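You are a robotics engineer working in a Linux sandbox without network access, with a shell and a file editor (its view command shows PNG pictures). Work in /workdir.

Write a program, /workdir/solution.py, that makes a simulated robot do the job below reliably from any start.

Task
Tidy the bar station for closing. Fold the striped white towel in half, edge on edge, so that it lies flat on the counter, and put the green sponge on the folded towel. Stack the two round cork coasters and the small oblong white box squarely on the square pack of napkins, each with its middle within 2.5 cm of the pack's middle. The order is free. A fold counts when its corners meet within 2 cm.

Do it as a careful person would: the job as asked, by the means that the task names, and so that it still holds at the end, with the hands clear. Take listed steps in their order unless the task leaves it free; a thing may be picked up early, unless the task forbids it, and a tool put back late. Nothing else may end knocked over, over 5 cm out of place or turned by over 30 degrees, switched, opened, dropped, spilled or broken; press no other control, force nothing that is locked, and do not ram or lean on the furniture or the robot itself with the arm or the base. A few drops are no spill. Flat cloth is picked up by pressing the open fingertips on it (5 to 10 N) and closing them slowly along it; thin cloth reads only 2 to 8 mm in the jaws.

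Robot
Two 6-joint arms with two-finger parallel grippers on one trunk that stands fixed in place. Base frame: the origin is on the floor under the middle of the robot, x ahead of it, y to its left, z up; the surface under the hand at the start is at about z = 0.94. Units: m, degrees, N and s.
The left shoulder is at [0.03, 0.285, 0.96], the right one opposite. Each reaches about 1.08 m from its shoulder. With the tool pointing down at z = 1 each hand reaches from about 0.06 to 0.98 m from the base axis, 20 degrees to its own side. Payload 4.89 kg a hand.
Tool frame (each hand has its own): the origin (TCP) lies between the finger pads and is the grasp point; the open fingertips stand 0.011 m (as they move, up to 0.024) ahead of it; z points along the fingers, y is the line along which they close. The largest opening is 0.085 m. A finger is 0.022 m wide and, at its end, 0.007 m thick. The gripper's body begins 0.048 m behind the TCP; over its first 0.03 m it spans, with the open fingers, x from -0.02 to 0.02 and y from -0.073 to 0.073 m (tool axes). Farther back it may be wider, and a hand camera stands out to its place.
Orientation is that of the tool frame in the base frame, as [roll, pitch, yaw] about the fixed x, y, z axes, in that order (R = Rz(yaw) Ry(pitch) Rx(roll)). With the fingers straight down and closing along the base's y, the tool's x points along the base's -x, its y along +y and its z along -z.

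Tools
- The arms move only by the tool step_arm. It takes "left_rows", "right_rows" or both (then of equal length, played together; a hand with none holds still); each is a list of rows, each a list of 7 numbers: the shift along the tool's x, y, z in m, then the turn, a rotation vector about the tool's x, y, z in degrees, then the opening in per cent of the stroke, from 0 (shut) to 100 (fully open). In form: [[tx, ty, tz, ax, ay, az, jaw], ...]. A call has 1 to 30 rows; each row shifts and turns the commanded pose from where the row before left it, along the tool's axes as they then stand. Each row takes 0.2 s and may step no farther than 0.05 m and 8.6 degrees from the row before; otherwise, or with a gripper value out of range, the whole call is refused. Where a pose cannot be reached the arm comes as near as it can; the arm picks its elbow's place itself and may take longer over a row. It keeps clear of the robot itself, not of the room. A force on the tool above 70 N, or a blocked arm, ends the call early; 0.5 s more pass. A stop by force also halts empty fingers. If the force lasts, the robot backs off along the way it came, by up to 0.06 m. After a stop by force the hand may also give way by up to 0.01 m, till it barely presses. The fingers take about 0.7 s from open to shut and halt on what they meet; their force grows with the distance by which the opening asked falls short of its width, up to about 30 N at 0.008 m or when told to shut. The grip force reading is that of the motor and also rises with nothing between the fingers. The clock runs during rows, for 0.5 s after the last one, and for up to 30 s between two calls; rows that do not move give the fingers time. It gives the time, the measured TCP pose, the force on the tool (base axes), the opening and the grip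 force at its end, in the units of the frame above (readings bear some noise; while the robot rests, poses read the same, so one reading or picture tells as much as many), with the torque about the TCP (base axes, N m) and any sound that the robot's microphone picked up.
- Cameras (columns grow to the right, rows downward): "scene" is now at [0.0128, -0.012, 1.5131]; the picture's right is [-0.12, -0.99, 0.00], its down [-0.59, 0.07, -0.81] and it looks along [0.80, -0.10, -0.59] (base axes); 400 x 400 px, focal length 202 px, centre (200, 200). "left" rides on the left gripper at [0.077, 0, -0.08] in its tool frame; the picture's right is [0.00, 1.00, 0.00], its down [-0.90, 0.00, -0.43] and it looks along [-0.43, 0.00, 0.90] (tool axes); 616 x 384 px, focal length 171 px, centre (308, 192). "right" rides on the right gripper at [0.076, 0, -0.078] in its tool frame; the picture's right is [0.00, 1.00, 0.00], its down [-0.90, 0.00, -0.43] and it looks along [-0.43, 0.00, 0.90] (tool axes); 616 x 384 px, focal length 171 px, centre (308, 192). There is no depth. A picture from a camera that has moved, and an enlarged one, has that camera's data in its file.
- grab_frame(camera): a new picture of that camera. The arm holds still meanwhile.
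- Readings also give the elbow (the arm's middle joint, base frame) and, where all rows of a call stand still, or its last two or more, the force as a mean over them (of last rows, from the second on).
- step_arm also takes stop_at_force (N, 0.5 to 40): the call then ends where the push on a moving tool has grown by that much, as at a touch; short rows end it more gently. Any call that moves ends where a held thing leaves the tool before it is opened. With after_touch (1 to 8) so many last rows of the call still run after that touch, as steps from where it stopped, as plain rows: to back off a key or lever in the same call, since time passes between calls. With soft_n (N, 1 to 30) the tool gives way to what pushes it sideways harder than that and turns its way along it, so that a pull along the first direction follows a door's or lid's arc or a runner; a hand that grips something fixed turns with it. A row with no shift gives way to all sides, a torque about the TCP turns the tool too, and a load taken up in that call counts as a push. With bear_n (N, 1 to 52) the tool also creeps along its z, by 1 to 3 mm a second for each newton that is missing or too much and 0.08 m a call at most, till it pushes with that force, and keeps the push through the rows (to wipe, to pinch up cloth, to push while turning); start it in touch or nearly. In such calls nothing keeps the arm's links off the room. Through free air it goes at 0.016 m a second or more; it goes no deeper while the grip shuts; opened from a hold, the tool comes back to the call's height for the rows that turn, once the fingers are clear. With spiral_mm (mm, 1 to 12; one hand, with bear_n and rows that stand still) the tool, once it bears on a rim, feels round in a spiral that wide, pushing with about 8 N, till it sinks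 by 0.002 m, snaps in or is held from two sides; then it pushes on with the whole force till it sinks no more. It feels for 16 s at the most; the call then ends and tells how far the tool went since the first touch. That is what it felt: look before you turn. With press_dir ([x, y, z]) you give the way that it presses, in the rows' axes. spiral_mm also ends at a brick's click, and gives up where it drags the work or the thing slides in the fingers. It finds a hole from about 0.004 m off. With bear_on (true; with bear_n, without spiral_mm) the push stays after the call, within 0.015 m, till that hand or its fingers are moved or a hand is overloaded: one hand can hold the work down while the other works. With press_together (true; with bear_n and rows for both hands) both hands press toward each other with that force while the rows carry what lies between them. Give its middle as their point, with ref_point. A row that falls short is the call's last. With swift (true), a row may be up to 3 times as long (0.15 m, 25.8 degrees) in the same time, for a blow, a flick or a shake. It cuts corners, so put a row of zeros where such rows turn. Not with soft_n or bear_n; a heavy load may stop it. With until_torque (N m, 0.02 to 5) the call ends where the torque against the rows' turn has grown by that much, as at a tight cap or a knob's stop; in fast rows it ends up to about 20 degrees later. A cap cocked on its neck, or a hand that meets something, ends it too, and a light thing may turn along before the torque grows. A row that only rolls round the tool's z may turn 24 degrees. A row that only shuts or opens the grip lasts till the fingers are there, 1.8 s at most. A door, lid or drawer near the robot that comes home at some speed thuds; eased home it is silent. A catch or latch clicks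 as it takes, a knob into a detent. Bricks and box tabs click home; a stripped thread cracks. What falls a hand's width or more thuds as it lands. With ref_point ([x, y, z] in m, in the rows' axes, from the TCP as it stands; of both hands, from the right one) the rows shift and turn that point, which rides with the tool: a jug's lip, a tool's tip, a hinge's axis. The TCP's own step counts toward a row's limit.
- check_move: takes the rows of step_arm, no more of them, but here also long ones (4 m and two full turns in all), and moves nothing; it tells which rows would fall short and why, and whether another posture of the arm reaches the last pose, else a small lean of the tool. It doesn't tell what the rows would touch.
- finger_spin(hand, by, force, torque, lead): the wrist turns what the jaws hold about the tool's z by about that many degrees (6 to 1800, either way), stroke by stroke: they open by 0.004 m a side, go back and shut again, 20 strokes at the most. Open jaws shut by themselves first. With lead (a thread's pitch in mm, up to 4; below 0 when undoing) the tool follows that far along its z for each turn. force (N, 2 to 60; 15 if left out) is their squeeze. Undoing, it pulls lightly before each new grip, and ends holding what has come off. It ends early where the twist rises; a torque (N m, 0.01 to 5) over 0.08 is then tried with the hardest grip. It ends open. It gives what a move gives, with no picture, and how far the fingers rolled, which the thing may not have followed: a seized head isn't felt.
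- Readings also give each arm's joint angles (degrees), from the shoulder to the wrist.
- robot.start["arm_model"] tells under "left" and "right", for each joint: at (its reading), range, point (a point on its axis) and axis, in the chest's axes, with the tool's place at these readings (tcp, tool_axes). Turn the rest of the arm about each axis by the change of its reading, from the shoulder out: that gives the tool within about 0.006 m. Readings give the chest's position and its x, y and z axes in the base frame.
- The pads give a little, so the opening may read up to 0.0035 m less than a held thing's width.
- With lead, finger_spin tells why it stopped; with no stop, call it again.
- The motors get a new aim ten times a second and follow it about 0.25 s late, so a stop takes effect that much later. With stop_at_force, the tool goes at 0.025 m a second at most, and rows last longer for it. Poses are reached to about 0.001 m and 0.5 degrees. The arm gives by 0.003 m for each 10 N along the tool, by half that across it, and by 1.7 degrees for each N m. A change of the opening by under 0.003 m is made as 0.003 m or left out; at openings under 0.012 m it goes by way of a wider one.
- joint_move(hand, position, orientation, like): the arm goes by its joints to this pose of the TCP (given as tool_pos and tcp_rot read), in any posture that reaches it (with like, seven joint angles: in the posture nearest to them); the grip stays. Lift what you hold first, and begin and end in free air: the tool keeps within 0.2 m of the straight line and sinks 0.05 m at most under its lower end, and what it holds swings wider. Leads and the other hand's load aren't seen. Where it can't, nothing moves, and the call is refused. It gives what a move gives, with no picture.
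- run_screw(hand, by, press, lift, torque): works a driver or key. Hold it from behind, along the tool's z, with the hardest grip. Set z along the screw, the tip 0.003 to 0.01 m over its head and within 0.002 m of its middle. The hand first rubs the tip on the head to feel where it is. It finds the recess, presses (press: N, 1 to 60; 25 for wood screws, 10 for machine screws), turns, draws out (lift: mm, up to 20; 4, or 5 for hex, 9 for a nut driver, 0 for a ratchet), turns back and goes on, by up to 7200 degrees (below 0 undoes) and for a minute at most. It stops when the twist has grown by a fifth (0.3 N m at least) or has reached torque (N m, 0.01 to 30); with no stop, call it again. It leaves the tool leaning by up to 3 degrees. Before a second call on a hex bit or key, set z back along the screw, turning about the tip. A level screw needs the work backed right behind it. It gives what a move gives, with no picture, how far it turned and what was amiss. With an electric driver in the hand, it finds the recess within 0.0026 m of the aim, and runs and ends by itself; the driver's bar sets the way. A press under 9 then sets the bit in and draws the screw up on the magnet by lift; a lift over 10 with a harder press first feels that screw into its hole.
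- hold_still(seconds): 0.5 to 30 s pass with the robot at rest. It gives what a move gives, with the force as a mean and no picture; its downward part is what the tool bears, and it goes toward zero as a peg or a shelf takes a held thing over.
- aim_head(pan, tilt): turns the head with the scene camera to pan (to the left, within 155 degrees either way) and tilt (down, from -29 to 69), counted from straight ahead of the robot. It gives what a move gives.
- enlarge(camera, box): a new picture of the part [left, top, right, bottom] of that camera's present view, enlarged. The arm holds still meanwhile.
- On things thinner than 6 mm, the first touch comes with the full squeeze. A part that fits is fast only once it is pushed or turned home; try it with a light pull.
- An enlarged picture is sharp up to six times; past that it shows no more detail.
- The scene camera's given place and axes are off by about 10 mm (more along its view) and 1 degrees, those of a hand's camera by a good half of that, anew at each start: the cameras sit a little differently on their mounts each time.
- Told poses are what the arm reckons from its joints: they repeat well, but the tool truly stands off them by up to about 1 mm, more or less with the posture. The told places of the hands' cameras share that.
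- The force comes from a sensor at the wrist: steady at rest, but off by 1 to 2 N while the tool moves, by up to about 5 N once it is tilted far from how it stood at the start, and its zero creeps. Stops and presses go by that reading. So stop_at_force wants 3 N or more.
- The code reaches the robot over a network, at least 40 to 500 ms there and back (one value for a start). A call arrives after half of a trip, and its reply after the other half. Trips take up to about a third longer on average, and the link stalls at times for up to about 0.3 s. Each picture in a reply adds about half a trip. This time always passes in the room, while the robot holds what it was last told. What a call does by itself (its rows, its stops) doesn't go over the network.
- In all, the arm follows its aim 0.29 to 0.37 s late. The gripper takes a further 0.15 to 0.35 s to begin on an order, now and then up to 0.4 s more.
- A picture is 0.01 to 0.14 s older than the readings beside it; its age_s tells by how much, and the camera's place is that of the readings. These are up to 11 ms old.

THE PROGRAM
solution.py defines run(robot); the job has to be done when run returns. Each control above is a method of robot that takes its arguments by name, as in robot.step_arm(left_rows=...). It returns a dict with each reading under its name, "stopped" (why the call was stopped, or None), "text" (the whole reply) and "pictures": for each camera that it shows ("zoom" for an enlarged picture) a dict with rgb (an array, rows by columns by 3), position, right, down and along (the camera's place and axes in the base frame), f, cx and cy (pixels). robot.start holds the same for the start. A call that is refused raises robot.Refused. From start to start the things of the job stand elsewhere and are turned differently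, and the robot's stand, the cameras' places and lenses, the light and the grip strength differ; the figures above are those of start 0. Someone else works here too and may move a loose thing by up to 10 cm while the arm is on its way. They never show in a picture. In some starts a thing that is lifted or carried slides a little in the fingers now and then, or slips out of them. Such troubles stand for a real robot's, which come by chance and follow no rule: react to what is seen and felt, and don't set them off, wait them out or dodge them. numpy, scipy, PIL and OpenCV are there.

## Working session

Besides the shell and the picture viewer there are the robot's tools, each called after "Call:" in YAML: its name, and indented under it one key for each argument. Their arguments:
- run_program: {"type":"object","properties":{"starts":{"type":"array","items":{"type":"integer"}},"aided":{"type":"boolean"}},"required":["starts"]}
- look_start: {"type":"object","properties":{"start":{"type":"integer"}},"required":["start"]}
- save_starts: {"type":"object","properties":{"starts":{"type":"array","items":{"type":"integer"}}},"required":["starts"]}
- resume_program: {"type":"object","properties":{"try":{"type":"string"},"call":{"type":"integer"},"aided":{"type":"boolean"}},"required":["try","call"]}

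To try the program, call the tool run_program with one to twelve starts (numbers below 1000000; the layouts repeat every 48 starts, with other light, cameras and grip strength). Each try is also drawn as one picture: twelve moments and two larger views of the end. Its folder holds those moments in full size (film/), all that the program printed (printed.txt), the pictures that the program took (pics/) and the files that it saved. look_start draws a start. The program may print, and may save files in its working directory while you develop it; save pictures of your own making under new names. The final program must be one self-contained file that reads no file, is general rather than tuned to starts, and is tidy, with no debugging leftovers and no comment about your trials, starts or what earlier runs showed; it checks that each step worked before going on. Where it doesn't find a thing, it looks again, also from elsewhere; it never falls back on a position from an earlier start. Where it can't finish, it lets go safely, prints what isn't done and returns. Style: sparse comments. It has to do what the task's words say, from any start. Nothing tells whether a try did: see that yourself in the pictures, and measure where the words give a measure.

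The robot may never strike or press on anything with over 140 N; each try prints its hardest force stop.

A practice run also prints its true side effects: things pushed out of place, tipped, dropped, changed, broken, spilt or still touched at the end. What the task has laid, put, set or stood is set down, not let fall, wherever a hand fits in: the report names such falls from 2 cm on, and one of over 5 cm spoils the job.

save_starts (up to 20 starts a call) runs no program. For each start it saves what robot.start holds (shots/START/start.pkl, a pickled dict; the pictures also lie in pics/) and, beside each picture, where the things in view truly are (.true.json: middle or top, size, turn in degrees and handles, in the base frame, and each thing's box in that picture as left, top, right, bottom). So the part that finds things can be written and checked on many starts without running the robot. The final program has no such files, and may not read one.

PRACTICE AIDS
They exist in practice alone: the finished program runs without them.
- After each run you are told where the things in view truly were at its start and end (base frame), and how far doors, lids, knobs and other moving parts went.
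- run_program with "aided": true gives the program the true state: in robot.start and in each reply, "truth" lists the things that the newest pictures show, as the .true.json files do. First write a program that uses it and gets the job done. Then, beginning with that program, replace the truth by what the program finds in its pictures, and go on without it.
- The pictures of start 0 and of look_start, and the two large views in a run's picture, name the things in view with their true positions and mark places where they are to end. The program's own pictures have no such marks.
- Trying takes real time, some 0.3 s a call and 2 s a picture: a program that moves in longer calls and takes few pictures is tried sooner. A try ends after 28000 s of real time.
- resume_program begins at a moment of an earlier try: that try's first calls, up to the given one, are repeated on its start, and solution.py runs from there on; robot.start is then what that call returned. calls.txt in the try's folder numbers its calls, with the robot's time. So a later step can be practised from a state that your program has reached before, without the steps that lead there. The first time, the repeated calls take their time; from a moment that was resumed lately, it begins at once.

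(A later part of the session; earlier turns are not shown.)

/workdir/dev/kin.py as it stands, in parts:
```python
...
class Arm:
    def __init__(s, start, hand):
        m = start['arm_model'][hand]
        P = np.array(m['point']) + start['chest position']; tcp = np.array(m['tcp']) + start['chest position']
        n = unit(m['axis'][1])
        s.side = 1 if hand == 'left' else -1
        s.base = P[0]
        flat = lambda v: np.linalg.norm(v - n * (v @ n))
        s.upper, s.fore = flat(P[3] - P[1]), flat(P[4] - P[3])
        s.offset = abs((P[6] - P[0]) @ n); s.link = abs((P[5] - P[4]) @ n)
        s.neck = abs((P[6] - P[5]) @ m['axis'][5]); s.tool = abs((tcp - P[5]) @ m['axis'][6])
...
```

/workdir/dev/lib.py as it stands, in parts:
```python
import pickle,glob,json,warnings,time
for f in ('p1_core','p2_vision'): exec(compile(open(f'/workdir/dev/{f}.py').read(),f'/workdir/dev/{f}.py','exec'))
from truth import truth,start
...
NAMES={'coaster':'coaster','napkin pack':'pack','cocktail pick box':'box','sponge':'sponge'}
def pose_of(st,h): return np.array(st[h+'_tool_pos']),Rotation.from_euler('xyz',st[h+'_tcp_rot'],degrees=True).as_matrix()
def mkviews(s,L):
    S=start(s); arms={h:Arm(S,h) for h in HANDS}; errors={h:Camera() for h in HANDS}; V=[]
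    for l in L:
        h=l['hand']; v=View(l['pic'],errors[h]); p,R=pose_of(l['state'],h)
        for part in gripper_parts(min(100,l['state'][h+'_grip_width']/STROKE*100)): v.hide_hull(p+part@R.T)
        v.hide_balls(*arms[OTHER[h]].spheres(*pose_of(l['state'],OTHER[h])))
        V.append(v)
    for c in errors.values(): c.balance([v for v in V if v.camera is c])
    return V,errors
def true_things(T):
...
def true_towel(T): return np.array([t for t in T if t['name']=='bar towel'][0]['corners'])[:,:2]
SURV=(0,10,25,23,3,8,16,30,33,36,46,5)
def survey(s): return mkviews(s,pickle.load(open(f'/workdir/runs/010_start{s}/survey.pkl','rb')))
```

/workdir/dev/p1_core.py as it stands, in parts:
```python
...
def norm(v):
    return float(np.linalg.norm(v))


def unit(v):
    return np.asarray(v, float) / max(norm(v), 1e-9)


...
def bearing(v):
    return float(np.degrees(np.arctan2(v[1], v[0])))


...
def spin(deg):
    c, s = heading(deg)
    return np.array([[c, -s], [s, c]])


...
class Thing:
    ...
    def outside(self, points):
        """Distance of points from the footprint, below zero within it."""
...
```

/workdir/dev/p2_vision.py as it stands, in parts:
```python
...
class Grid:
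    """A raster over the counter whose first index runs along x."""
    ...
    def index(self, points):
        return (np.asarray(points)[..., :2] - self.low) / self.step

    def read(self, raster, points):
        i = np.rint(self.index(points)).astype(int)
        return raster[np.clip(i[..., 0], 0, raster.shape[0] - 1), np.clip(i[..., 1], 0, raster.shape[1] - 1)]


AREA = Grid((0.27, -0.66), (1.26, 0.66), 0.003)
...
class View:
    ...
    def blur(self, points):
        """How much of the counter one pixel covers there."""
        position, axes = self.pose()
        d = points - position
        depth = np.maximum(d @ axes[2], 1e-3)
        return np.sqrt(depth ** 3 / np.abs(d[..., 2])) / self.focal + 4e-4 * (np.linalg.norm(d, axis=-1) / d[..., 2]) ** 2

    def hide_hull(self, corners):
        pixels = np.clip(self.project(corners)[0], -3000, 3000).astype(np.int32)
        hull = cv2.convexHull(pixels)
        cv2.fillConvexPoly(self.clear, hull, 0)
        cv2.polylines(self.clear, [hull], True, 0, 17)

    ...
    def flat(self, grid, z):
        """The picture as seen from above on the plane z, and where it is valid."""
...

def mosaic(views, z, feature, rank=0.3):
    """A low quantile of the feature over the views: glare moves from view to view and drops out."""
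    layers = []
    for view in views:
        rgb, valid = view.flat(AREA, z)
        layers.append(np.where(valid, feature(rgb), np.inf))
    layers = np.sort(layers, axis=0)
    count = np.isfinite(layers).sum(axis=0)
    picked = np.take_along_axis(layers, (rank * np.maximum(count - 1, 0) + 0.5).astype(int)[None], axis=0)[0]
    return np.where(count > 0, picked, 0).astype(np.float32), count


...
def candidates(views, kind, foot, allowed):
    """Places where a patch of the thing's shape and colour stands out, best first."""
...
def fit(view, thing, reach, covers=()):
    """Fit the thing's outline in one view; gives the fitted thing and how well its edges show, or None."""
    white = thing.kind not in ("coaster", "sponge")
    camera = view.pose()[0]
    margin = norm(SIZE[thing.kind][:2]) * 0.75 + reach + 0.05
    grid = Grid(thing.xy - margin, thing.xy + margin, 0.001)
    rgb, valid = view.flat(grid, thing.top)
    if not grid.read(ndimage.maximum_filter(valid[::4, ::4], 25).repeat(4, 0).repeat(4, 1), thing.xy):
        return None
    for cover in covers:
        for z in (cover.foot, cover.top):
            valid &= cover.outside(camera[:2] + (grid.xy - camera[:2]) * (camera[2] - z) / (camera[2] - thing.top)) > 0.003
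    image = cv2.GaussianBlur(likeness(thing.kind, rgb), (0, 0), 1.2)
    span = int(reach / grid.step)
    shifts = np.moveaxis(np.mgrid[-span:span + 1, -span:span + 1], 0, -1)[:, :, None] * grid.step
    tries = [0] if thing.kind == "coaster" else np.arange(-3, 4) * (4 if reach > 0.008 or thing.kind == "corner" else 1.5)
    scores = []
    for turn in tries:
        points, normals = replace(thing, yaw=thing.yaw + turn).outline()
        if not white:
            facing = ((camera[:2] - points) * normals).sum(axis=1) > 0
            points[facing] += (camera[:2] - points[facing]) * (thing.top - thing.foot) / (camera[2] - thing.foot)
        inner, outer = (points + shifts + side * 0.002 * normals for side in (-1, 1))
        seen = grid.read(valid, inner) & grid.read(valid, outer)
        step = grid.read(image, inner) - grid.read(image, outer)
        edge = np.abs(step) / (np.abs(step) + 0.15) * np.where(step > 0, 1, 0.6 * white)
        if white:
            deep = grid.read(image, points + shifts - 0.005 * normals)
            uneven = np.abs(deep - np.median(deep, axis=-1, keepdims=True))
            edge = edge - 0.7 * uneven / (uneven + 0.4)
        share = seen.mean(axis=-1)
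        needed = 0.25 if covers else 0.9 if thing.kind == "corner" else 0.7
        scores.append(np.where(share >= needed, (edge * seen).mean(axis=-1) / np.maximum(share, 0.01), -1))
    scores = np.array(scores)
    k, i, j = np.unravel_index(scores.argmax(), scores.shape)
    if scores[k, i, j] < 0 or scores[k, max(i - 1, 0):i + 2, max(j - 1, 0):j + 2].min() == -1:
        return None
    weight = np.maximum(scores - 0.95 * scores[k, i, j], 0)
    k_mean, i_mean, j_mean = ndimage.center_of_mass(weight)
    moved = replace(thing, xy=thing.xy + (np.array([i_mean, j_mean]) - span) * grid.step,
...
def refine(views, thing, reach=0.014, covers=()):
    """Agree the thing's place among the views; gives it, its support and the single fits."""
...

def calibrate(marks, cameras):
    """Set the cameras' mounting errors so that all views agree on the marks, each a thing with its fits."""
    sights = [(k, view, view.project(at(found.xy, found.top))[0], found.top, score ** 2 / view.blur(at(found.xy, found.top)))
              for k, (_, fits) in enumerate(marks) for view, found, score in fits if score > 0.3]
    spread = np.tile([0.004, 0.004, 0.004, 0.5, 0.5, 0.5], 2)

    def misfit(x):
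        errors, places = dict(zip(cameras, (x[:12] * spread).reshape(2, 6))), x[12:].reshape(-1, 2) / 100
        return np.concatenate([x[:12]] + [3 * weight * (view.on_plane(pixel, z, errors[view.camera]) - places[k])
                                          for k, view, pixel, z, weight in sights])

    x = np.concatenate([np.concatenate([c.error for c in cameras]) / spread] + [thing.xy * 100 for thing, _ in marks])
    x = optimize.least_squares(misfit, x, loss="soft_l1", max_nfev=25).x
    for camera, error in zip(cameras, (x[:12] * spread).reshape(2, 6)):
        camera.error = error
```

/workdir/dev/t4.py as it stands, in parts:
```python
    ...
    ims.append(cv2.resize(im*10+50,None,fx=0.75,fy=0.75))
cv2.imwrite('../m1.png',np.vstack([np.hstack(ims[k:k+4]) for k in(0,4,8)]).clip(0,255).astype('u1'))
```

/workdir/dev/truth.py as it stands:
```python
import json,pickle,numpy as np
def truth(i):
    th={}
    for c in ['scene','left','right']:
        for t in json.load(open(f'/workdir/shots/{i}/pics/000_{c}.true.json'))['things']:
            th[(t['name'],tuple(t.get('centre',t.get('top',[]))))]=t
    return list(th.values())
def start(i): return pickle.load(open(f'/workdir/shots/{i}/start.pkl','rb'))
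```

View /workdir/m1.png

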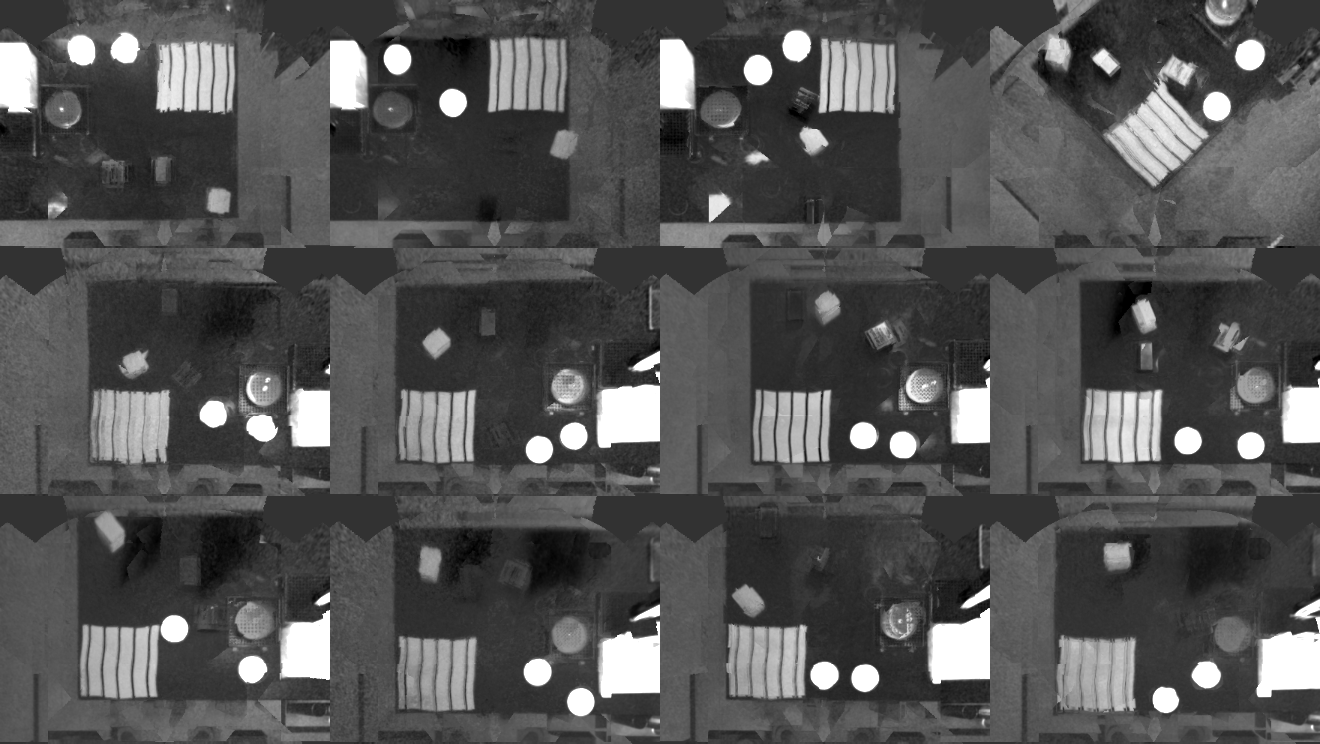

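```bash
cd /workdir/dev; python3 - <<'E'
s=open('p2_vision.py').read()
s=s.replace('''def mosaic(views, z, feature, rank=0.3):
    """A low quantile of the feature over the views: glare moves from view to view and drops out."""
    layers = []
    for view in views:
        rgb, valid = view.flat(AREA, z)''','''def warmth(rgb):
    """Near 1 on the towel's warm white, near 0 on steel, glare and strong colours."""
    r, g, b = np.moveaxis(cv2.GaussianBlur(rgb, (0, 0), 1), -1, 0)
    return np.clip(((r + g) / 2 - b) / 13, 0, 1.5) * (np.ptp([r, g, b], axis=0) < 0.2 * g)


def mosaic(views, z, feature, rank=0.3, grid=AREA):
    """A low quantile of the feature over the views: glare moves from view to view and drops out."""
    layers = []
    for view in views:
        rgb, valid = view.flat(grid, z)''')
s=s.replace('''def calibrate(''','''def disc(radius, grid):
    return cv2.getStructuringElement(cv2.MORPH_ELLIPSE, (2 * round(radius / grid.step) + 1,) * 2)


def cloth_outline(views, others, grid):
    """Edge points of the largest warm white patch, or None; also the share of them that lie in plain view."""
    image, count = mosaic(views, COUNTER + 0.002, warmth, 0.5, grid)
    for thing in others:
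        image[thing.outside(grid.xy) < 0.002] = 0
    level = np.quantile(image[image > 0.5], 0.6) if (image > 0.5).any() else 1
    mask = cv2.morphologyEx((image > 0.55 * level).astype(np.uint8), cv2.MORPH_OPEN, disc(0.0015, grid))
    mask = cv2.morphologyEx(mask, cv2.MORPH_CLOSE, disc(0.008, grid))
    core = cv2.morphologyEx(mask, cv2.MORPH_OPEN, disc(0.03, grid))
    mask &= cv2.dilate(core, disc(0.016, grid))
    contours = cv2.findContours(mask, cv2.RETR_EXTERNAL, cv2.CHAIN_APPROX_NONE)[0]
    if not contours:
        return None, 0.0
    points = grid.low + max(contours, key=cv2.contourArea)[:, 0, ::-1] * grid.step
    return points, float(grid.read(cv2.erode((count > 0).astype(np.uint8), disc(0.01, grid)), points).mean())


def quadrangle(points):
    """The four corners of an outline, in order round it."""
    turn = spin(cv2.minAreaRect(points.astype(np.float32))[2])
    corners = []
    for signs in ((1, 1), (-1, 1), (-1, -1), (1, -1)):
        local = points @ turn * signs
        near = local[np.linalg.norm(local - local[local.sum(axis=1).argmax()], axis=1) < 0.025]
        corners.append(turn @ (np.quantile(near, 0.75, axis=0) * signs))
    return np.array(corners)


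def calibrate(''')
open('p2_vision.py','w').write(s)
E
cat > t6.py <<'E'
from lib import *
FINE=Grid((0.27,-0.66),(1.26,0.66),0.002)
for s in SURV:
    V,cams=survey(s); T=true_things(truth(s)); t0=time.time(); K=true_towel(truth(s))
    if s==23: T.append(Thing('sponge',np.array([1.03,0.385]),0))
    found=[]
    for kind,n in(('coaster',2),('sponge',1),('pack',1),('box',1)):
        r=sorted((refine(V,c,0.016) for c in candidates(V,kind,COUNTER,np.ones(AREA.xy.shape[:2],bool))),key=lambda r:-r[1])[:n]
        found+=r
    err=lambda: ' '.join(f'{min(norm(t.xy-c.xy) for t in T if t.kind==c.kind)*1000:.1f}/{sc:.2f}' for c,sc,f in found)
    def towel():
        P,seen=cloth_outline(V,[f[0] for f in found],FINE); Q=quadrangle(P)
        return Q,' '.join(str((1000*(Q[np.linalg.norm(Q-k,axis=1).argmin()]-k)).round()) for k in K)+f' {seen:.2f}'
    print(s,'raw',err())
    for it,reach in enumerate((0.012,0.006)):
        Q,_=towel(); marks=[(c,f) for c,sc,f in found]
        if CORN:=1:
            for i in range(4):
                c,sc,f=refine(V,Thing('corner',Q[i],bearing(unit(Q[(i+1)%4]-Q[i])+unit(Q[i-1]-Q[i]))-45),reach); marks.append((c,f))
        calibrate(marks,list(cams.values()))
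        found=[refine(V,c,reach) for c,_,_ in found]
    print('   cal',err(),towel()[1],round(time.time()-t0))
    print('   ',*[(c.error*[1000,1000,1000,1,1,1]).round(1) for c in cams.values()])
E
time python3 t6.py
```

```text
0 raw 4.5/0.75 2.7/0.74 5.5/0.76 16.5/0.51 9.5/0.63
   cal 2.1/0.63 2.3/0.65 0.8/0.74 0.3/0.65 0.7/0.69 [-2.  1.] [ 2. -0.] [ 2. -2.] [-0.  1.] 1.00 9
    [ -3.5  -4.5 -12.1   0.4   0.4  -0.4] [  0.8   0.2 -15.6   0.2   0.3  -0.2]
10 raw 3.2/0.78 5.9/0.76 3.5/0.70 1.8/0.68 4.7/0.73
   cal 0.6/0.77 1.4/0.76 1.8/0.73 0.4/0.68 0.3/0.73 [-2.  1.] [ 0. -2.] [ 2. -2.] [2. 1.] 1.00 9
    [-0.4 -1.6 -5.4 -0.3  0.  -0.2] [-2.3 -1.1  1.4 -0.2 -0.5 -0.4]
25 raw 12.5/0.58 9.5/0.58 4.4/0.68 1.1/0.71 5.3/0.75
   cal 0.8/0.75 0.8/0.73 0.4/0.75 2.1/0.71 0.2/0.78 [-4.  1.] [ 0. -2.] [ 2. -4.] [-0.  1.] 1.00 9
    [-0.7 -1.3  9.3 -0.2  0.2 -0.2] [ 2.1  4.4 -0.9  0.1  0.5 -0.2]
23 raw 4.3/0.77 4.9/0.69 15.2/0.56 6.5/0.52 14.6/0.68
   cal 0.7/0.77 1.6/0.72 2.9/0.74 1.6/0.57 2.2/0.71 [55. 77.] [-156.  292.] [-197.  213.] [15. -2.] 1.00 8
    [ 3.4  4.2 -2.2  0.6 -0.3 -0. ] [-3.2 -1.3  9.   0.2  0.3  0.2]
3 raw 4.5/0.77 7.8/0.76 14.7/0.75 5.2/0.68 11.3/0.65
   cal 0.5/0.78 0.1/0.80 0.7/0.76 0.3/0.69 1.1/0.73 [ 2. -3.] [-0.  2.] [-2.  2.] [-2. -1.] 1.00 9
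    [-5.9 -4.3 -7.2 -1.   0.4 -0.2] [1.3 3.6 4.2 0.5 0.3 0.6]
8 raw 2.6/0.79 1.6/0.79 4.0/0.72 0.9/0.62 2.8/0.71
   cal 2.0/0.79 1.1/0.79 0.8/0.73 1.4/0.66 1.4/0.74 [ 4. -3.] [-0.  2.] [-2.  3.] [-2. -1.] 1.00 9
    [-2.4  3.  -8.1  0.2 -0.5 -0.1] [ 2.8 -0.7 -0.  -0.1  0.3 -0. ]
16 raw 0.2/0.81 0.8/0.81 1.5/0.72 3.6/0.60 1.9/0.71
   cal 0.3/0.81 0.4/0.80 2.6/0.73 1.4/0.62 1.1/0.71 [ 2. -3.] [-0.  4.] [-4.  4.] [-2. -1.] 1.00 8
    [ 0.7 -1.4  0.1  0.1 -0.2 -0.2] [-2.7  0.3 -2.1  0.1  0.1 -0.4]
30 raw 5.9/0.81 5.2/0.77 5.7/0.72 1.7/0.54 4.7/0.72
   cal 1.5/0.80 0.9/0.75 1.5/0.71 1.2/0.56 0.3/0.73 [ 2. -3.] [-2.  2.] [-2.  3.] [-2. -1.] 1.00 9
    [ 3.6  0.3  0.7 -0.5  0.2 -0. ] [ 1.6 -4.  -8.4  0.2 -0.3 -0. ]
33 raw 3.9/0.80 2.1/0.79 6.0/0.35 2.4/0.70 4.8/0.75
   cal 1.5/0.82 2.1/0.80 4.5/0.55 0.6/0.69 0.9/0.76 [ 2. -3.] [0. 0.] [-2.  1.] [-2. -1.] 1.00 9
    [-1.3  0.9  3.1  0.  -0.3 -0.2] [-0.1 -3.4  1.2 -0.  -0.1  0.3]
36 raw 6.9/0.74 1.2/0.73 2.9/0.64 4.1/0.67 3.2/0.66
   cal 1.3/0.80 0.5/0.77 2.2/0.66 1.4/0.67 0.3/0.68 [22. -1.] [-2.  2.] [-2.  1.] [0. 1.] 1.00 9
    [ 4.7  0.6  2.8 -0.3  0.2 -0.2] [ 1.9  1.   7.4  0.1 -0.   0.7]
46 raw 4.5/0.75 3.7/0.74 4.8/0.69 7.1/0.66 4.6/0.69
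   cal 0.8/0.79 0.4/0.78 1.8/0.73 2.4/0.65 0.8/0.71 [ 4. -1.] [-0.  3.] [-3.  2.] [ 0. -2.] 1.00 9
    [ 1.1 -1.9 -0.2 -0.5 -0.2 -0.2] [1.6 0.3 7.7 0.5 0.3 0.1]
5 raw 8.5/0.78 8.6/0.69 7.2/0.64 7.5/0.68 11.7/0.67
   cal 1.1/0.81 1.3/0.77 1.8/0.71 0.7/0.67 0.5/0.73 [ 2. -3.] [-0.  0.] [-2.  1.] [-2. -1.] 1.00 10
    [ 1.2  3.2  6.5 -0.1 -1.  -0.2] [-0.6 -4.8 -0.6 -0.7 -0.1  0.3]
real	1m52.543s
user	1m52.484s
sys	0m2.149s
```

```bash
cd /workdir/dev; cat > t7.py <<'E'
from lib import *
FINE=Grid((0.27,-0.3),(0.95,0.5),0.002)
ims=[]
for s in (23,36):
    V,cams=survey(s); T=true_things(truth(s))
    im=mosaic(V,COUNTER+0.002,warmth,0.5,FINE)[0]; im=np.dstack([im*160]*3)
    P,seen=cloth_outline(V,T,FINE); i=np.rint(FINE.index(P)).astype(int); im[i[:,0],i[:,1]]=[0,0,255]
    i=np.rint(FINE.index(true_towel(truth(s)))).astype(int)
    for a,b in i: cv2.circle(im,(int(b),int(a)),3,(0,255,0))
    ims.append(im[::-1,::-1])
cv2.imwrite('../m1.png',cv2.resize(np.hstack(ims),None,fx=1.6,fy=1.6).clip(0,255).astype('u1'))
E
python3 t7.py
```

```text
(no output)
```

View /workdir/m1.png

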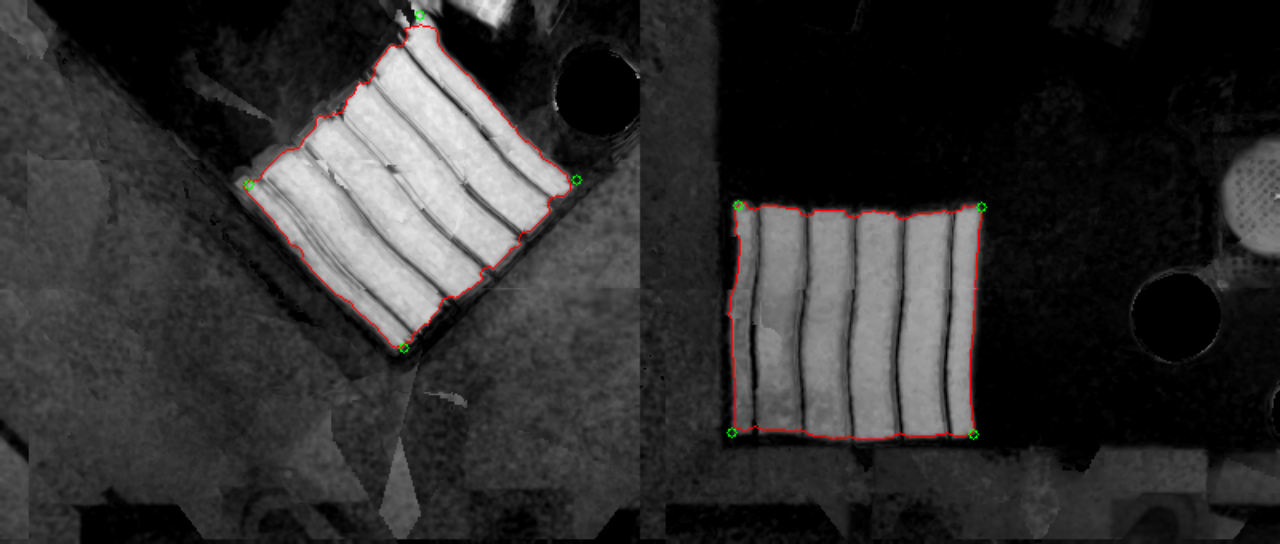

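```bash
cd /workdir/dev; cat > t7.py <<'E'
from lib import *
FINE=Grid((0.27,-0.66),(1.26,0.66),0.002)
ims=[]
for s,E in ((23,[[ 3.4,4.2,-2.2,0.6,-0.3,0],[-3.2,-1.3,9.,0.2,0.3,0.2]]),(36,[[4.7,0.6,2.8,-0.3,0.2,-0.2],[1.9,1.,7.4,0.1,0,0.7]])):
    V,cams=survey(s); T=true_things(truth(s))
    for c,e in zip(cams.values(),E): c.error=np.array(e)/[1000,1000,1000,1,1,1]
    im=mosaic(V,COUNTER+0.002,warmth,0.5,FINE)[0]; im=np.dstack([im*160]*3)
    P,seen=cloth_outline(V,T,FINE); i=np.rint(FINE.index(P)).astype(int); im[i[:,0],i[:,1]]=[0,0,255]
    i=np.rint(FINE.index(quadrangle(P))).astype(int)
    for a,b in i: cv2.circle(im,(int(b),int(a)),3,(0,255,0))
    ims.append(im[::-1,::-1])
cv2.imwrite('../m1.png',np.hstack(ims).clip(0,255).astype('u1'))
E
python3 t7.py
```

```text
(no output)
```

View /workdir/m1.png

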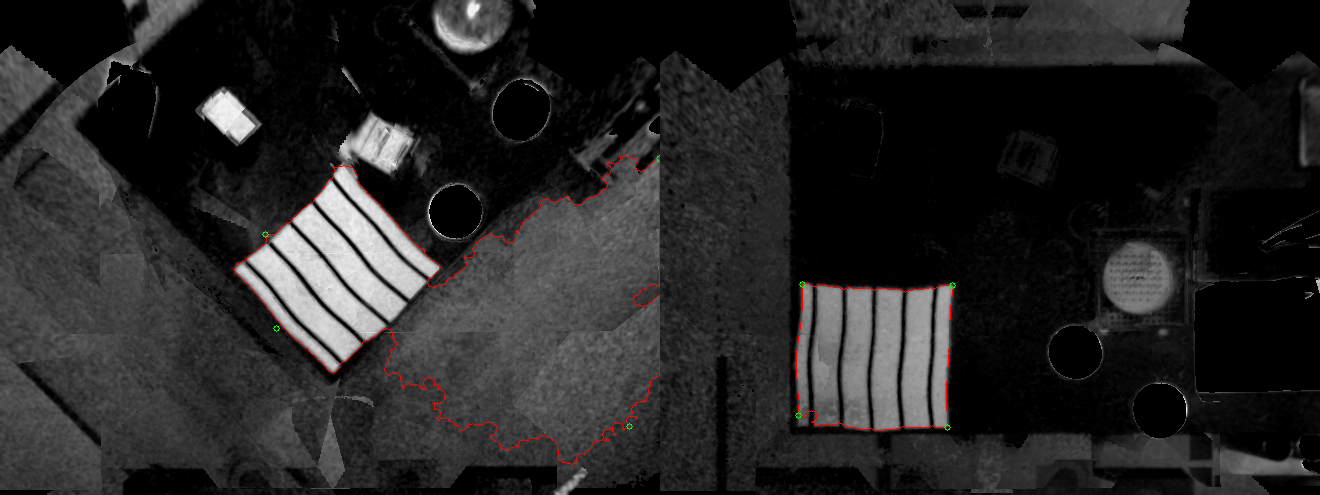

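```bash
cd /workdir/dev; python3 - <<'E'
s=open('p2_vision.py').read()
s=s.replace('''    """Near 1 on the towel's warm white, near 0 on steel, glare and strong colours."""
    r, g, b = np.moveaxis(cv2.GaussianBlur(rgb, (0, 0), 1), -1, 0)
    return np.clip(((r + g) / 2 - b) / 13, 0, 1.5) * (np.ptp([r, g, b], axis=0) < 0.2 * g)
''','''    """Near 1 on the towel's warm white, low on steel, glare, dark things and strong colours."""
    r, g, b = np.moveaxis(cv2.GaussianBlur(rgb, (0, 0), 1), -1, 0)
    return np.clip(((r + g) / 2 - b) / (0.07 * g + 1), 0, g / 180) * (np.ptp([r, g, b], axis=0) < 0.2 * g)
''')
s=s.replace('''    level = np.quantile(image[image > 0.5], 0.6) if (image > 0.5).any() else 1
    mask = cv2.morphologyEx((image > 0.55 * level)''','''    level = max(0.5, cv2.blur(image, disc(0.04, grid).shape).max())
    mask = cv2.morphologyEx((image > 0.57 * level)''')
open('p2_vision.py','w').write(s)
E
cat > t7.py <<'E'
from lib import *
FINE=Grid((0.27,-0.66),(1.26,0.66),0.002)
ims=[]
for s in SURV:
    V,cams=survey(s); T=true_things(truth(s)); K=true_towel(truth(s))
    if s==23: T.append(Thing('sponge',np.array([1.03,0.385]),0))
    for r in(0.018,0.008): calibrate([(t,refine(V,t,r)[2]) for t in T],list(cams.values()))
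    pickle.dump([c.error for c in cams.values()],open(f'cal{s}.pkl','wb'))
    im=mosaic(V,COUNTER+0.002,warmth,0.5,FINE)[0]; im=np.dstack([im*200]*3)
    P,seen=cloth_outline(V,T,FINE); i=np.rint(FINE.index(P)).astype(int); im[i[:,0],i[:,1]]=[0,0,255]
    Q=quadrangle(P); print(s,' '.join(str((1000*(Q[np.linalg.norm(Q-k,axis=1).argmin()]-k)).round()) for k in K))
    ims.append(cv2.resize(im[::-1,::-1],None,fx=.5,fy=.5,interpolation=cv2.INTER_AREA))
cv2.imwrite('../m1.png',np.vstack([np.hstack(ims[k:k+4]) for k in(0,4,8)]).clip(0,255).astype('u1'))
E
python3 t7.py
```

```text
0 [-0. -1.] [ 4. -0.] [0. 0.] [-0.  1.]
10 [ 2. -1.] [ 2. -2.] [ 2. -2.] [ 2. -1.]
25 [-4. -1.] [ 2. -2.] [ 0. -2.] [-0. -1.]
23 [-2. -1.] [-2. -1.] [ 1. -5.] [0. 2.]
3 [ 0. -3.] [-2.  2.] [-2.  2.] [-2. -1.]
8 [ 2. -3.] [-0.  0.] [-2.  3.] [-2. -1.]
16 [ 2. -3.] [-0.  2.] [-2.  4.] [ 0. -1.]
30 [ 0. -1.] [-2.  0.] [-2.  3.] [-2. -3.]
33 [ 2. -3.] [-0.  0.] [-2.  1.] [-2. -3.]
36 [ 2. -1.] [-2.  2.] [-2.  1.] [0. 1.]
46 [ 2. -1.] [-0.  2.] [-2.  1.] [ 0. -1.]
5 [ 0. -3.] [-2.  0.] [-4.  1.] [-2. -1.]
```

View /workdir/m1.png

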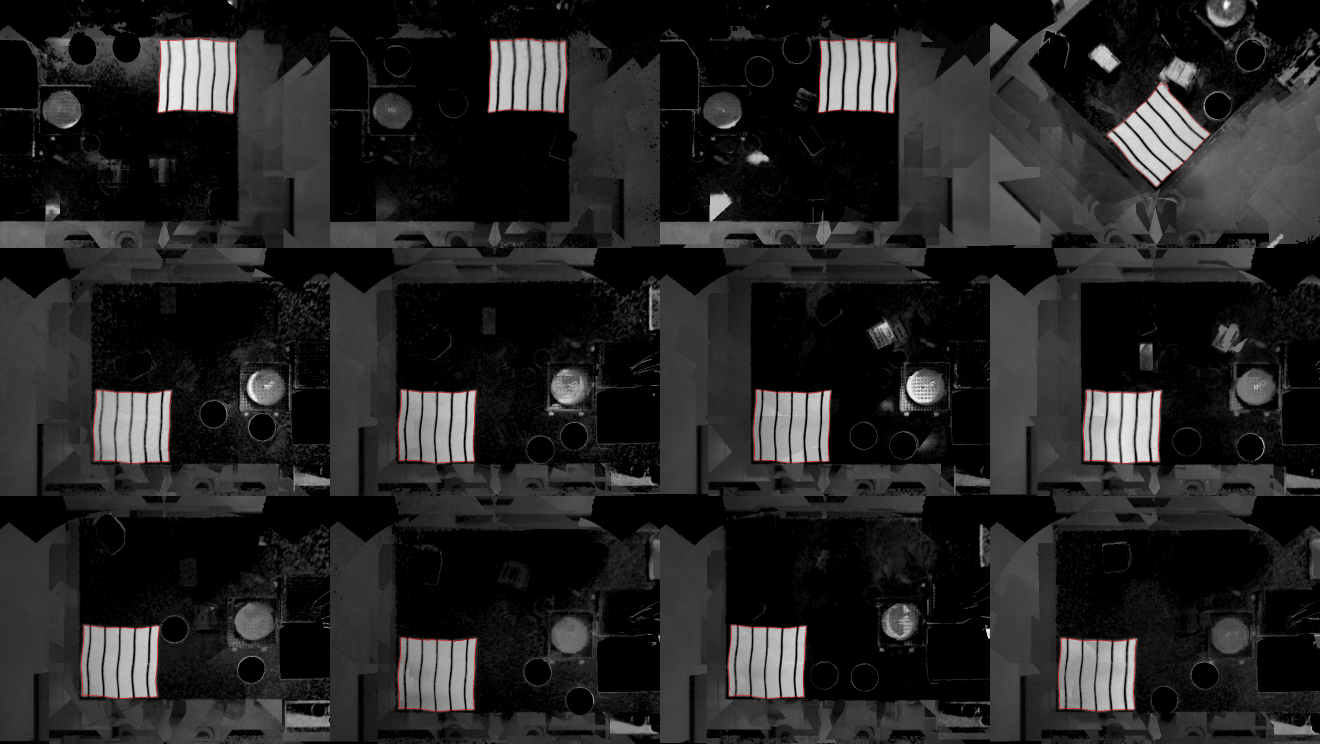

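```bash
cd /workdir/dev; cat >> lib.py <<'E'
def calsurvey(s):
    V,cams=survey(s); T=true_things(truth(s))
    if s==23: T.append(Thing('sponge',np.array([1.03,0.385]),0))
    for c,e in zip(cams.values(),pickle.load(open(f'/workdir/dev/cal{s}.pkl','rb'))): c.error=e
    return V,T
E
cat > t8.py <<'E'
from lib import *
def busy(rgb):
    g=np.log(rgb.mean(axis=2)+25)
    e=cv2.morphologyEx(g,cv2.MORPH_GRADIENT,np.ones((3,3)))
    return e+np.maximum(np.ptp(rgb,axis=2)/(rgb.mean(axis=2)+25)-0.15,0)
ims=[]
for s in (0,10,23,3,30,5,36,25,33):
    V,T=calsurvey(s)
    im=mosaic(V,COUNTER+0.015,busy,0.3)[0][::-1,::-1]
    ims.append(im*500)
cv2.imwrite('../m1.png',np.vstack([np.hstack(ims[k:k+3]) for k in(0,3,6)]).clip(0,255).astype('u1'))
E
python3 t8.py
```

```text
(no output)
```

View /workdir/m1.png

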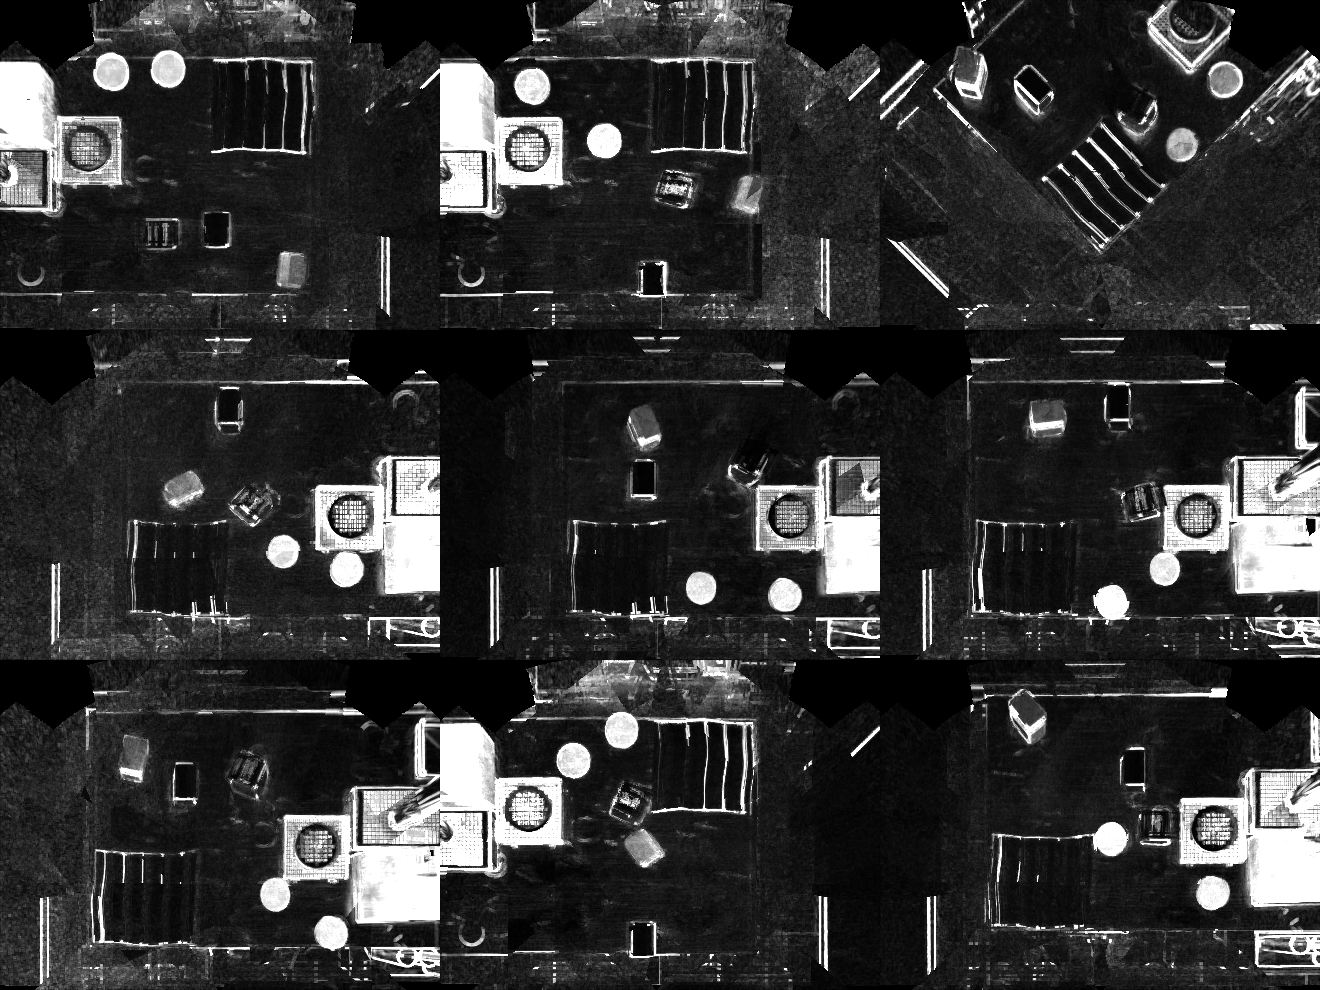

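```bash
cd /workdir/dev; cp p1_core.py p1_old.txt; cp p2_vision.py p2_old.txt; cat > p1_core.py <<'E'
"""Close the bar station: fold the towel, put the sponge on it, stack coasters and box on the napkins."""
import heapq
import itertools
from dataclasses import dataclass, replace

import cv2
import numpy as np
from scipy import ndimage, optimize
from scipy.spatial.transform import Rotation

HANDS = ("left", "right")
SIDE = {"left": 1, "right": -1}
OTHER = {"left": "right", "right": "left"}
UP = np.array([0.0, 0.0, 1.0])
COUNTER = 0.94
STROKE = 0.085
SIZE = {"coaster": (0.1, 0.1, 0.006), "pack": (0.085, 0.085, 0.04), "box": (0.1, 0.06, 0.03), "sponge": (0.09, 0.06, 0.031)}


class Trouble(Exception):
    """A step did not go as planned."""


# ---------------------------------------------------------------- geometry

def norm(v):
    return float(np.sqrt(np.dot(v, v)))


def unit(v):
    return np.asarray(v, float) / max(norm(v), 1e-9)


def heading(deg):
    return np.array([np.cos(np.radians(deg)), np.sin(np.radians(deg))])


def bearing(v):
    return float(np.degrees(np.arctan2(v[1], v[0])))


def wrap(deg, period=360):
    return (deg + period / 2) % period - period / 2


def at(xy, z=0.0):
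    return np.array([xy[0], xy[1], z], float)


def spin(deg):
    c, s = heading(deg)
    return np.array([[c, -s], [s, c]])


def rotation(vector_deg):
    return cv2.Rodrigues(np.radians(np.asarray(vector_deg, float)))[0]


def rotation_vector(R):
    return Rotation.from_matrix(R).as_rotvec(degrees=True)


def attitude(yaw, lean=(0.0, 0.0)):
    """Fingers down with the camera behind the bearing `yaw`, then the tips leant along the vector `lean`."""
    c, s = heading(yaw)
    return rotation([lean[1], -lean[0], 0]) @ np.array([[-c, -s, 0], [-s, c, 0], [0, 0, -1]])


def yaw_and_lean(R):
    lean = unit(R[:2, 2]) * np.degrees(np.arccos(np.clip(-R[2, 2], -1, 1)))
    return bearing(rotation([-lean[1], lean[0], 0]) @ -R[:, 0]), lean


def tip_length(jaw):
    return float(np.interp(jaw, [0, 25, 50, 75, 100], [0.0237, 0.0242, 0.0221, 0.0182, 0.011]))


def cuboid(xs, ys, zs):
    return np.array(list(itertools.product(xs, ys, zs)))


def finger_edges(jaw, depths=(0,)):
    """Points on the fingers' edges in the tool frame, at these depths behind the tips."""
    half, tip = STROKE * jaw / 200, tip_length(jaw)
    return np.array([(x, side * y, tip - d) for d in depths for x in (-0.011, 0.011) for side in (-1, 1)
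                     for y in (half, half + 0.005 + 0.1 * d)])


def gripper_parts(jaw):
    """Convex parts of the gripper in its tool frame, each given by its corners."""
    half, tip = STROKE * jaw / 200, tip_length(jaw)
    parts = [cuboid((-0.03, 0.03), (-0.04, 0.04), (-0.056, -0.075))]
    for s in (-1, 1):
        knuckle = cuboid((-0.016, 0.016), (s * half, s * (half + 0.025)), (tip - 0.045,))
        parts.append(np.vstack([cuboid((-0.011, 0.011), (s * half, s * (half + 0.007)), (tip,)), knuckle]))
        parts.append(np.vstack([knuckle, cuboid((-0.02, 0.02), (s * 0.01, s * (0.063 + half / 4)), (-0.06, -0.078))]))
    return parts


@dataclass
class Pose:
    p: np.ndarray
    R: np.ndarray
    jaw: float = 100.0

    def shifted(self, shift):
        return replace(self, p=self.p + shift)

    def back(self, distance):
        return self.shifted(-distance * self.R[:, 2])

    def place(self, local):
        return self.p + local @ self.R.T

    @property
    def lowest(self):
        return self.place(finger_edges(self.jaw))[:, 2].min()


@dataclass
class Thing:
    kind: str
    xy: np.ndarray
    yaw: float = 0.0
    foot: float = COUNTER
    size: tuple = None

    def __post_init__(self):
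        self.size = self.size or SIZE[self.kind]
        self.top = self.foot + self.size[2]
        self.half = np.array(self.size[:2]) / 2
        self.radius = self.half[0] if self.kind == "coaster" else norm(self.half)

    def outside(self, points):
        """Distance of points from the footprint, below zero within it."""
        local = (np.asarray(points)[..., :2] - self.xy) @ spin(self.yaw)
        if self.kind == "coaster":
            return np.linalg.norm(local, axis=-1) - self.radius
        over = np.abs(local) - self.half
        return np.linalg.norm(np.maximum(over, 0), axis=-1) + np.minimum(over.max(axis=-1), 0)

    def outline(self, count=12):
        """Points along the edge and their outward normals."""
        if self.kind == "coaster":
            normals = heading(np.arange(4 * count) * 90 / count).T
            return self.xy + normals * self.radius, normals
        normals = np.repeat([(1.0, 0), (0, 1), (-1, 0), (0, -1)], count, axis=0)
        points = self.half * (normals + np.abs(normals[:, ::-1]) * np.tile(np.linspace(-0.85, 0.85, count), 4)[:, None])
        return self.xy + points @ spin(self.yaw).T, normals @ spin(self.yaw).T


def carried(hold, thing, goal):
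    """The poses that the hands of a hold take when they have brought the thing to the goal."""
    turn = rotation(UP * (goal.yaw - thing.yaw))
    return {hand: Pose(at(goal.xy, goal.foot) + turn @ (pose.p - at(thing.xy, thing.foot)), turn @ pose.R, pose.jaw)
            for hand, pose in hold.items()}


def shifted(hold, shift):
    return {hand: pose.shifted(shift) for hand, pose in hold.items()}


def backed(hold, distance):
    """The hold drawn back along its mean tool axis."""
    return shifted(hold, -distance * unit(sum(pose.R[:, 2] for pose in hold.values())))


def with_jaw(hold, jaw):
    return {hand: replace(pose, jaw=jaw) for hand, pose in hold.items()}


class Arm:
    """Closed-form model of one arm with its elbow up."""

    def __init__(self, start, hand):
        model = start["arm_model"][hand]
        points, axes = np.array(model["point"]), np.array(model["axis"])
        self.side = SIDE[hand]
        self.base = points[0] + start["chest position"]
        self.upper, self.fore = (norm(np.cross(points[b] - points[a], axes[1])) for a, b in ((1, 3), (3, 4)))
        self.offset = abs((points[6] - points[0]) @ axes[1])
        self.neck = abs((points[6] - points[5]) @ axes[5])
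        self.tool = abs((model["tcp"] - points[5]) @ axes[6])

    def solve(self, pose):
        """Reach to spare, angle of the last joint, and the chain of links from the gripper to the elbow."""
        R = pose.R
        wrist = pose.p - self.tool * R[:, 2]
        d = wrist - self.base
        azimuth = np.arctan2(d[1], d[0]) + self.side * np.arcsin(min(1, self.offset / norm(d[:2])))
        out = np.array([np.cos(azimuth), np.sin(azimuth), 0])
        neck = unit(out * -R[2, 2] + UP * (R[:, 2] @ out))
        second = wrist - self.neck * neck
        first = second + self.side * self.offset * np.array([-out[1], out[0], 0])
        u, v = (first - self.base) @ out, first[2] - self.base[2]
        span = np.hypot(u, v)
        rise = np.arctan2(v, u) + np.arccos(min(1, (self.upper ** 2 + span ** 2 - self.fore ** 2) / (2 * self.upper * span)))
        elbow = self.base + self.upper * (np.cos(rise) * out + np.sin(rise) * UP)
        roll = np.degrees(np.arctan2(-R[:, 1] @ neck, -R[:, 0] @ neck))
        return self.upper + self.fore - span, roll, (pose.p - 0.09 * R[:, 2], wrist, second, first, elbow)

    def spheres(self, pose):
        """Centres and radii of balls that cover the camera and the arm from the gripper's body to the elbow."""
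        chain = self.solve(pose)[2]
        centres = [a + (b - a) * k / n for a, b, n in zip(chain, chain[1:], (5, 2, 3, 8)) for k in range(n)]
        return np.array([pose.place(np.array([0.075, 0, -0.09]))] + centres), np.repeat([0.028, 0.042, 0.05, 0.055], [1, 5, 2, 11])

    def outward(self, xy):
        return unit(np.asarray(xy)[:2] - self.base[:2])
E
python3 - <<'E'
s=open('p2_vision.py').read()
s=s.replace('''margin = norm(SIZE[thing.kind][:2]) * 0.75 + reach + 0.05''','''margin = 1.5 * thing.radius + reach + 0.05''')
s=s.replace('''(4 if reach > 0.008 or thing.kind == "corner" else 1.5)''','''(4 if reach > 0.008 else 1.5)''')
s=s.replace('''needed = 0.25 if covers else 0.9 if thing.kind == "corner" else 0.7''','''needed = 0.25 if covers else 0.7''')
s=s.replace('''def calibrate(''','''def clutter_map(views, things):
    """Where something other than the job's things stands: dense edges or strong colour in most views."""
    def busy(rgb):
        grey = rgb.mean(axis=2) + 25
        edges = cv2.morphologyEx(np.log(grey), cv2.MORPH_GRADIENT, np.ones((3, 3)))
        return edges + np.maximum(np.ptp(rgb, axis=2) / grey - 0.15, 0)

    mask = mosaic(views, COUNTER + 0.015, busy, 0.2)[0] > 0.25
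    for thing in things:
        mask &= thing.outside(AREA.xy) > 0.006
    mask = cv2.morphologyEx(mask.astype(np.uint8), cv2.MORPH_CLOSE, disc(0.006, AREA))
    mask = ndimage.binary_fill_holes(mask).astype(np.uint8)
    return cv2.morphologyEx(mask, cv2.MORPH_OPEN, cv2.getStructuringElement(cv2.MORPH_ELLIPSE, (13, 13))) & mask > 0


def calibrate(''')
open('p2_vision.py','w').write(s)
s=open('lib.py').read()
s=s.replace("def pose_of(st,h): return np.array(st[h+'_tool_pos']),Rotation.from_euler('xyz',st[h+'_tcp_rot'],degrees=True).as_matrix()","def pose_of(st,h): return Pose(np.array(st[h+'_tool_pos']),Rotation.from_euler('xyz',st[h+'_tcp_rot'],degrees=True).as_matrix())")
s=s.replace("p,R=pose_of(l['state'],h)","P=pose_of(l['state'],h)").replace("v.hide_hull(p+part@R.T)","v.hide_hull(P.place(part))").replace("spheres(*pose_of(","spheres(pose_of(")
s=s.replace("for f in ('p1_core','p2_vision')","for f in ('p1_core','p2_vision','p3_plan')")
open('lib.py','w').write(s)
E
touch p3_plan.py
cat > t8.py <<'E'
from lib import *
ims=[]
for s in SURV:
    V,T=calsurvey(s)
    K=true_towel(truth(s)); T.append(Thing('towel',K.mean(0),bearing(K[1]-K[0]),size=(0.3,0.29,0.003)))
    m=clutter_map(V,T)
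    im=np.dstack([mosaic(V[:5],COUNTER+0.015,lambda r:r[...,1])[0]]*3); im[m,2]=255
    ims.append(cv2.resize(im[::-1,::-1],None,fx=.75,fy=.75,interpolation=cv2.INTER_AREA))
cv2.imwrite('../m1.png',np.vstack([np.hstack(ims[k:k+4]) for k in(0,4,8)]).clip(0,255).astype('u1'))
a=Arm(start(0),'left'); print(vars(a))
E
python3 t8.py
```

```text
{'side': 1, 'base': array([0.0602, 0.4201, 0.96  ]), 'upper': 0.4249923756423538, 'fore': 0.39198179549600887, 'offset': np.float64(0.13398225), 'neck': np.float64(0.09996544000000002), 'tool': np.float64(0.24209783999999998)}
```

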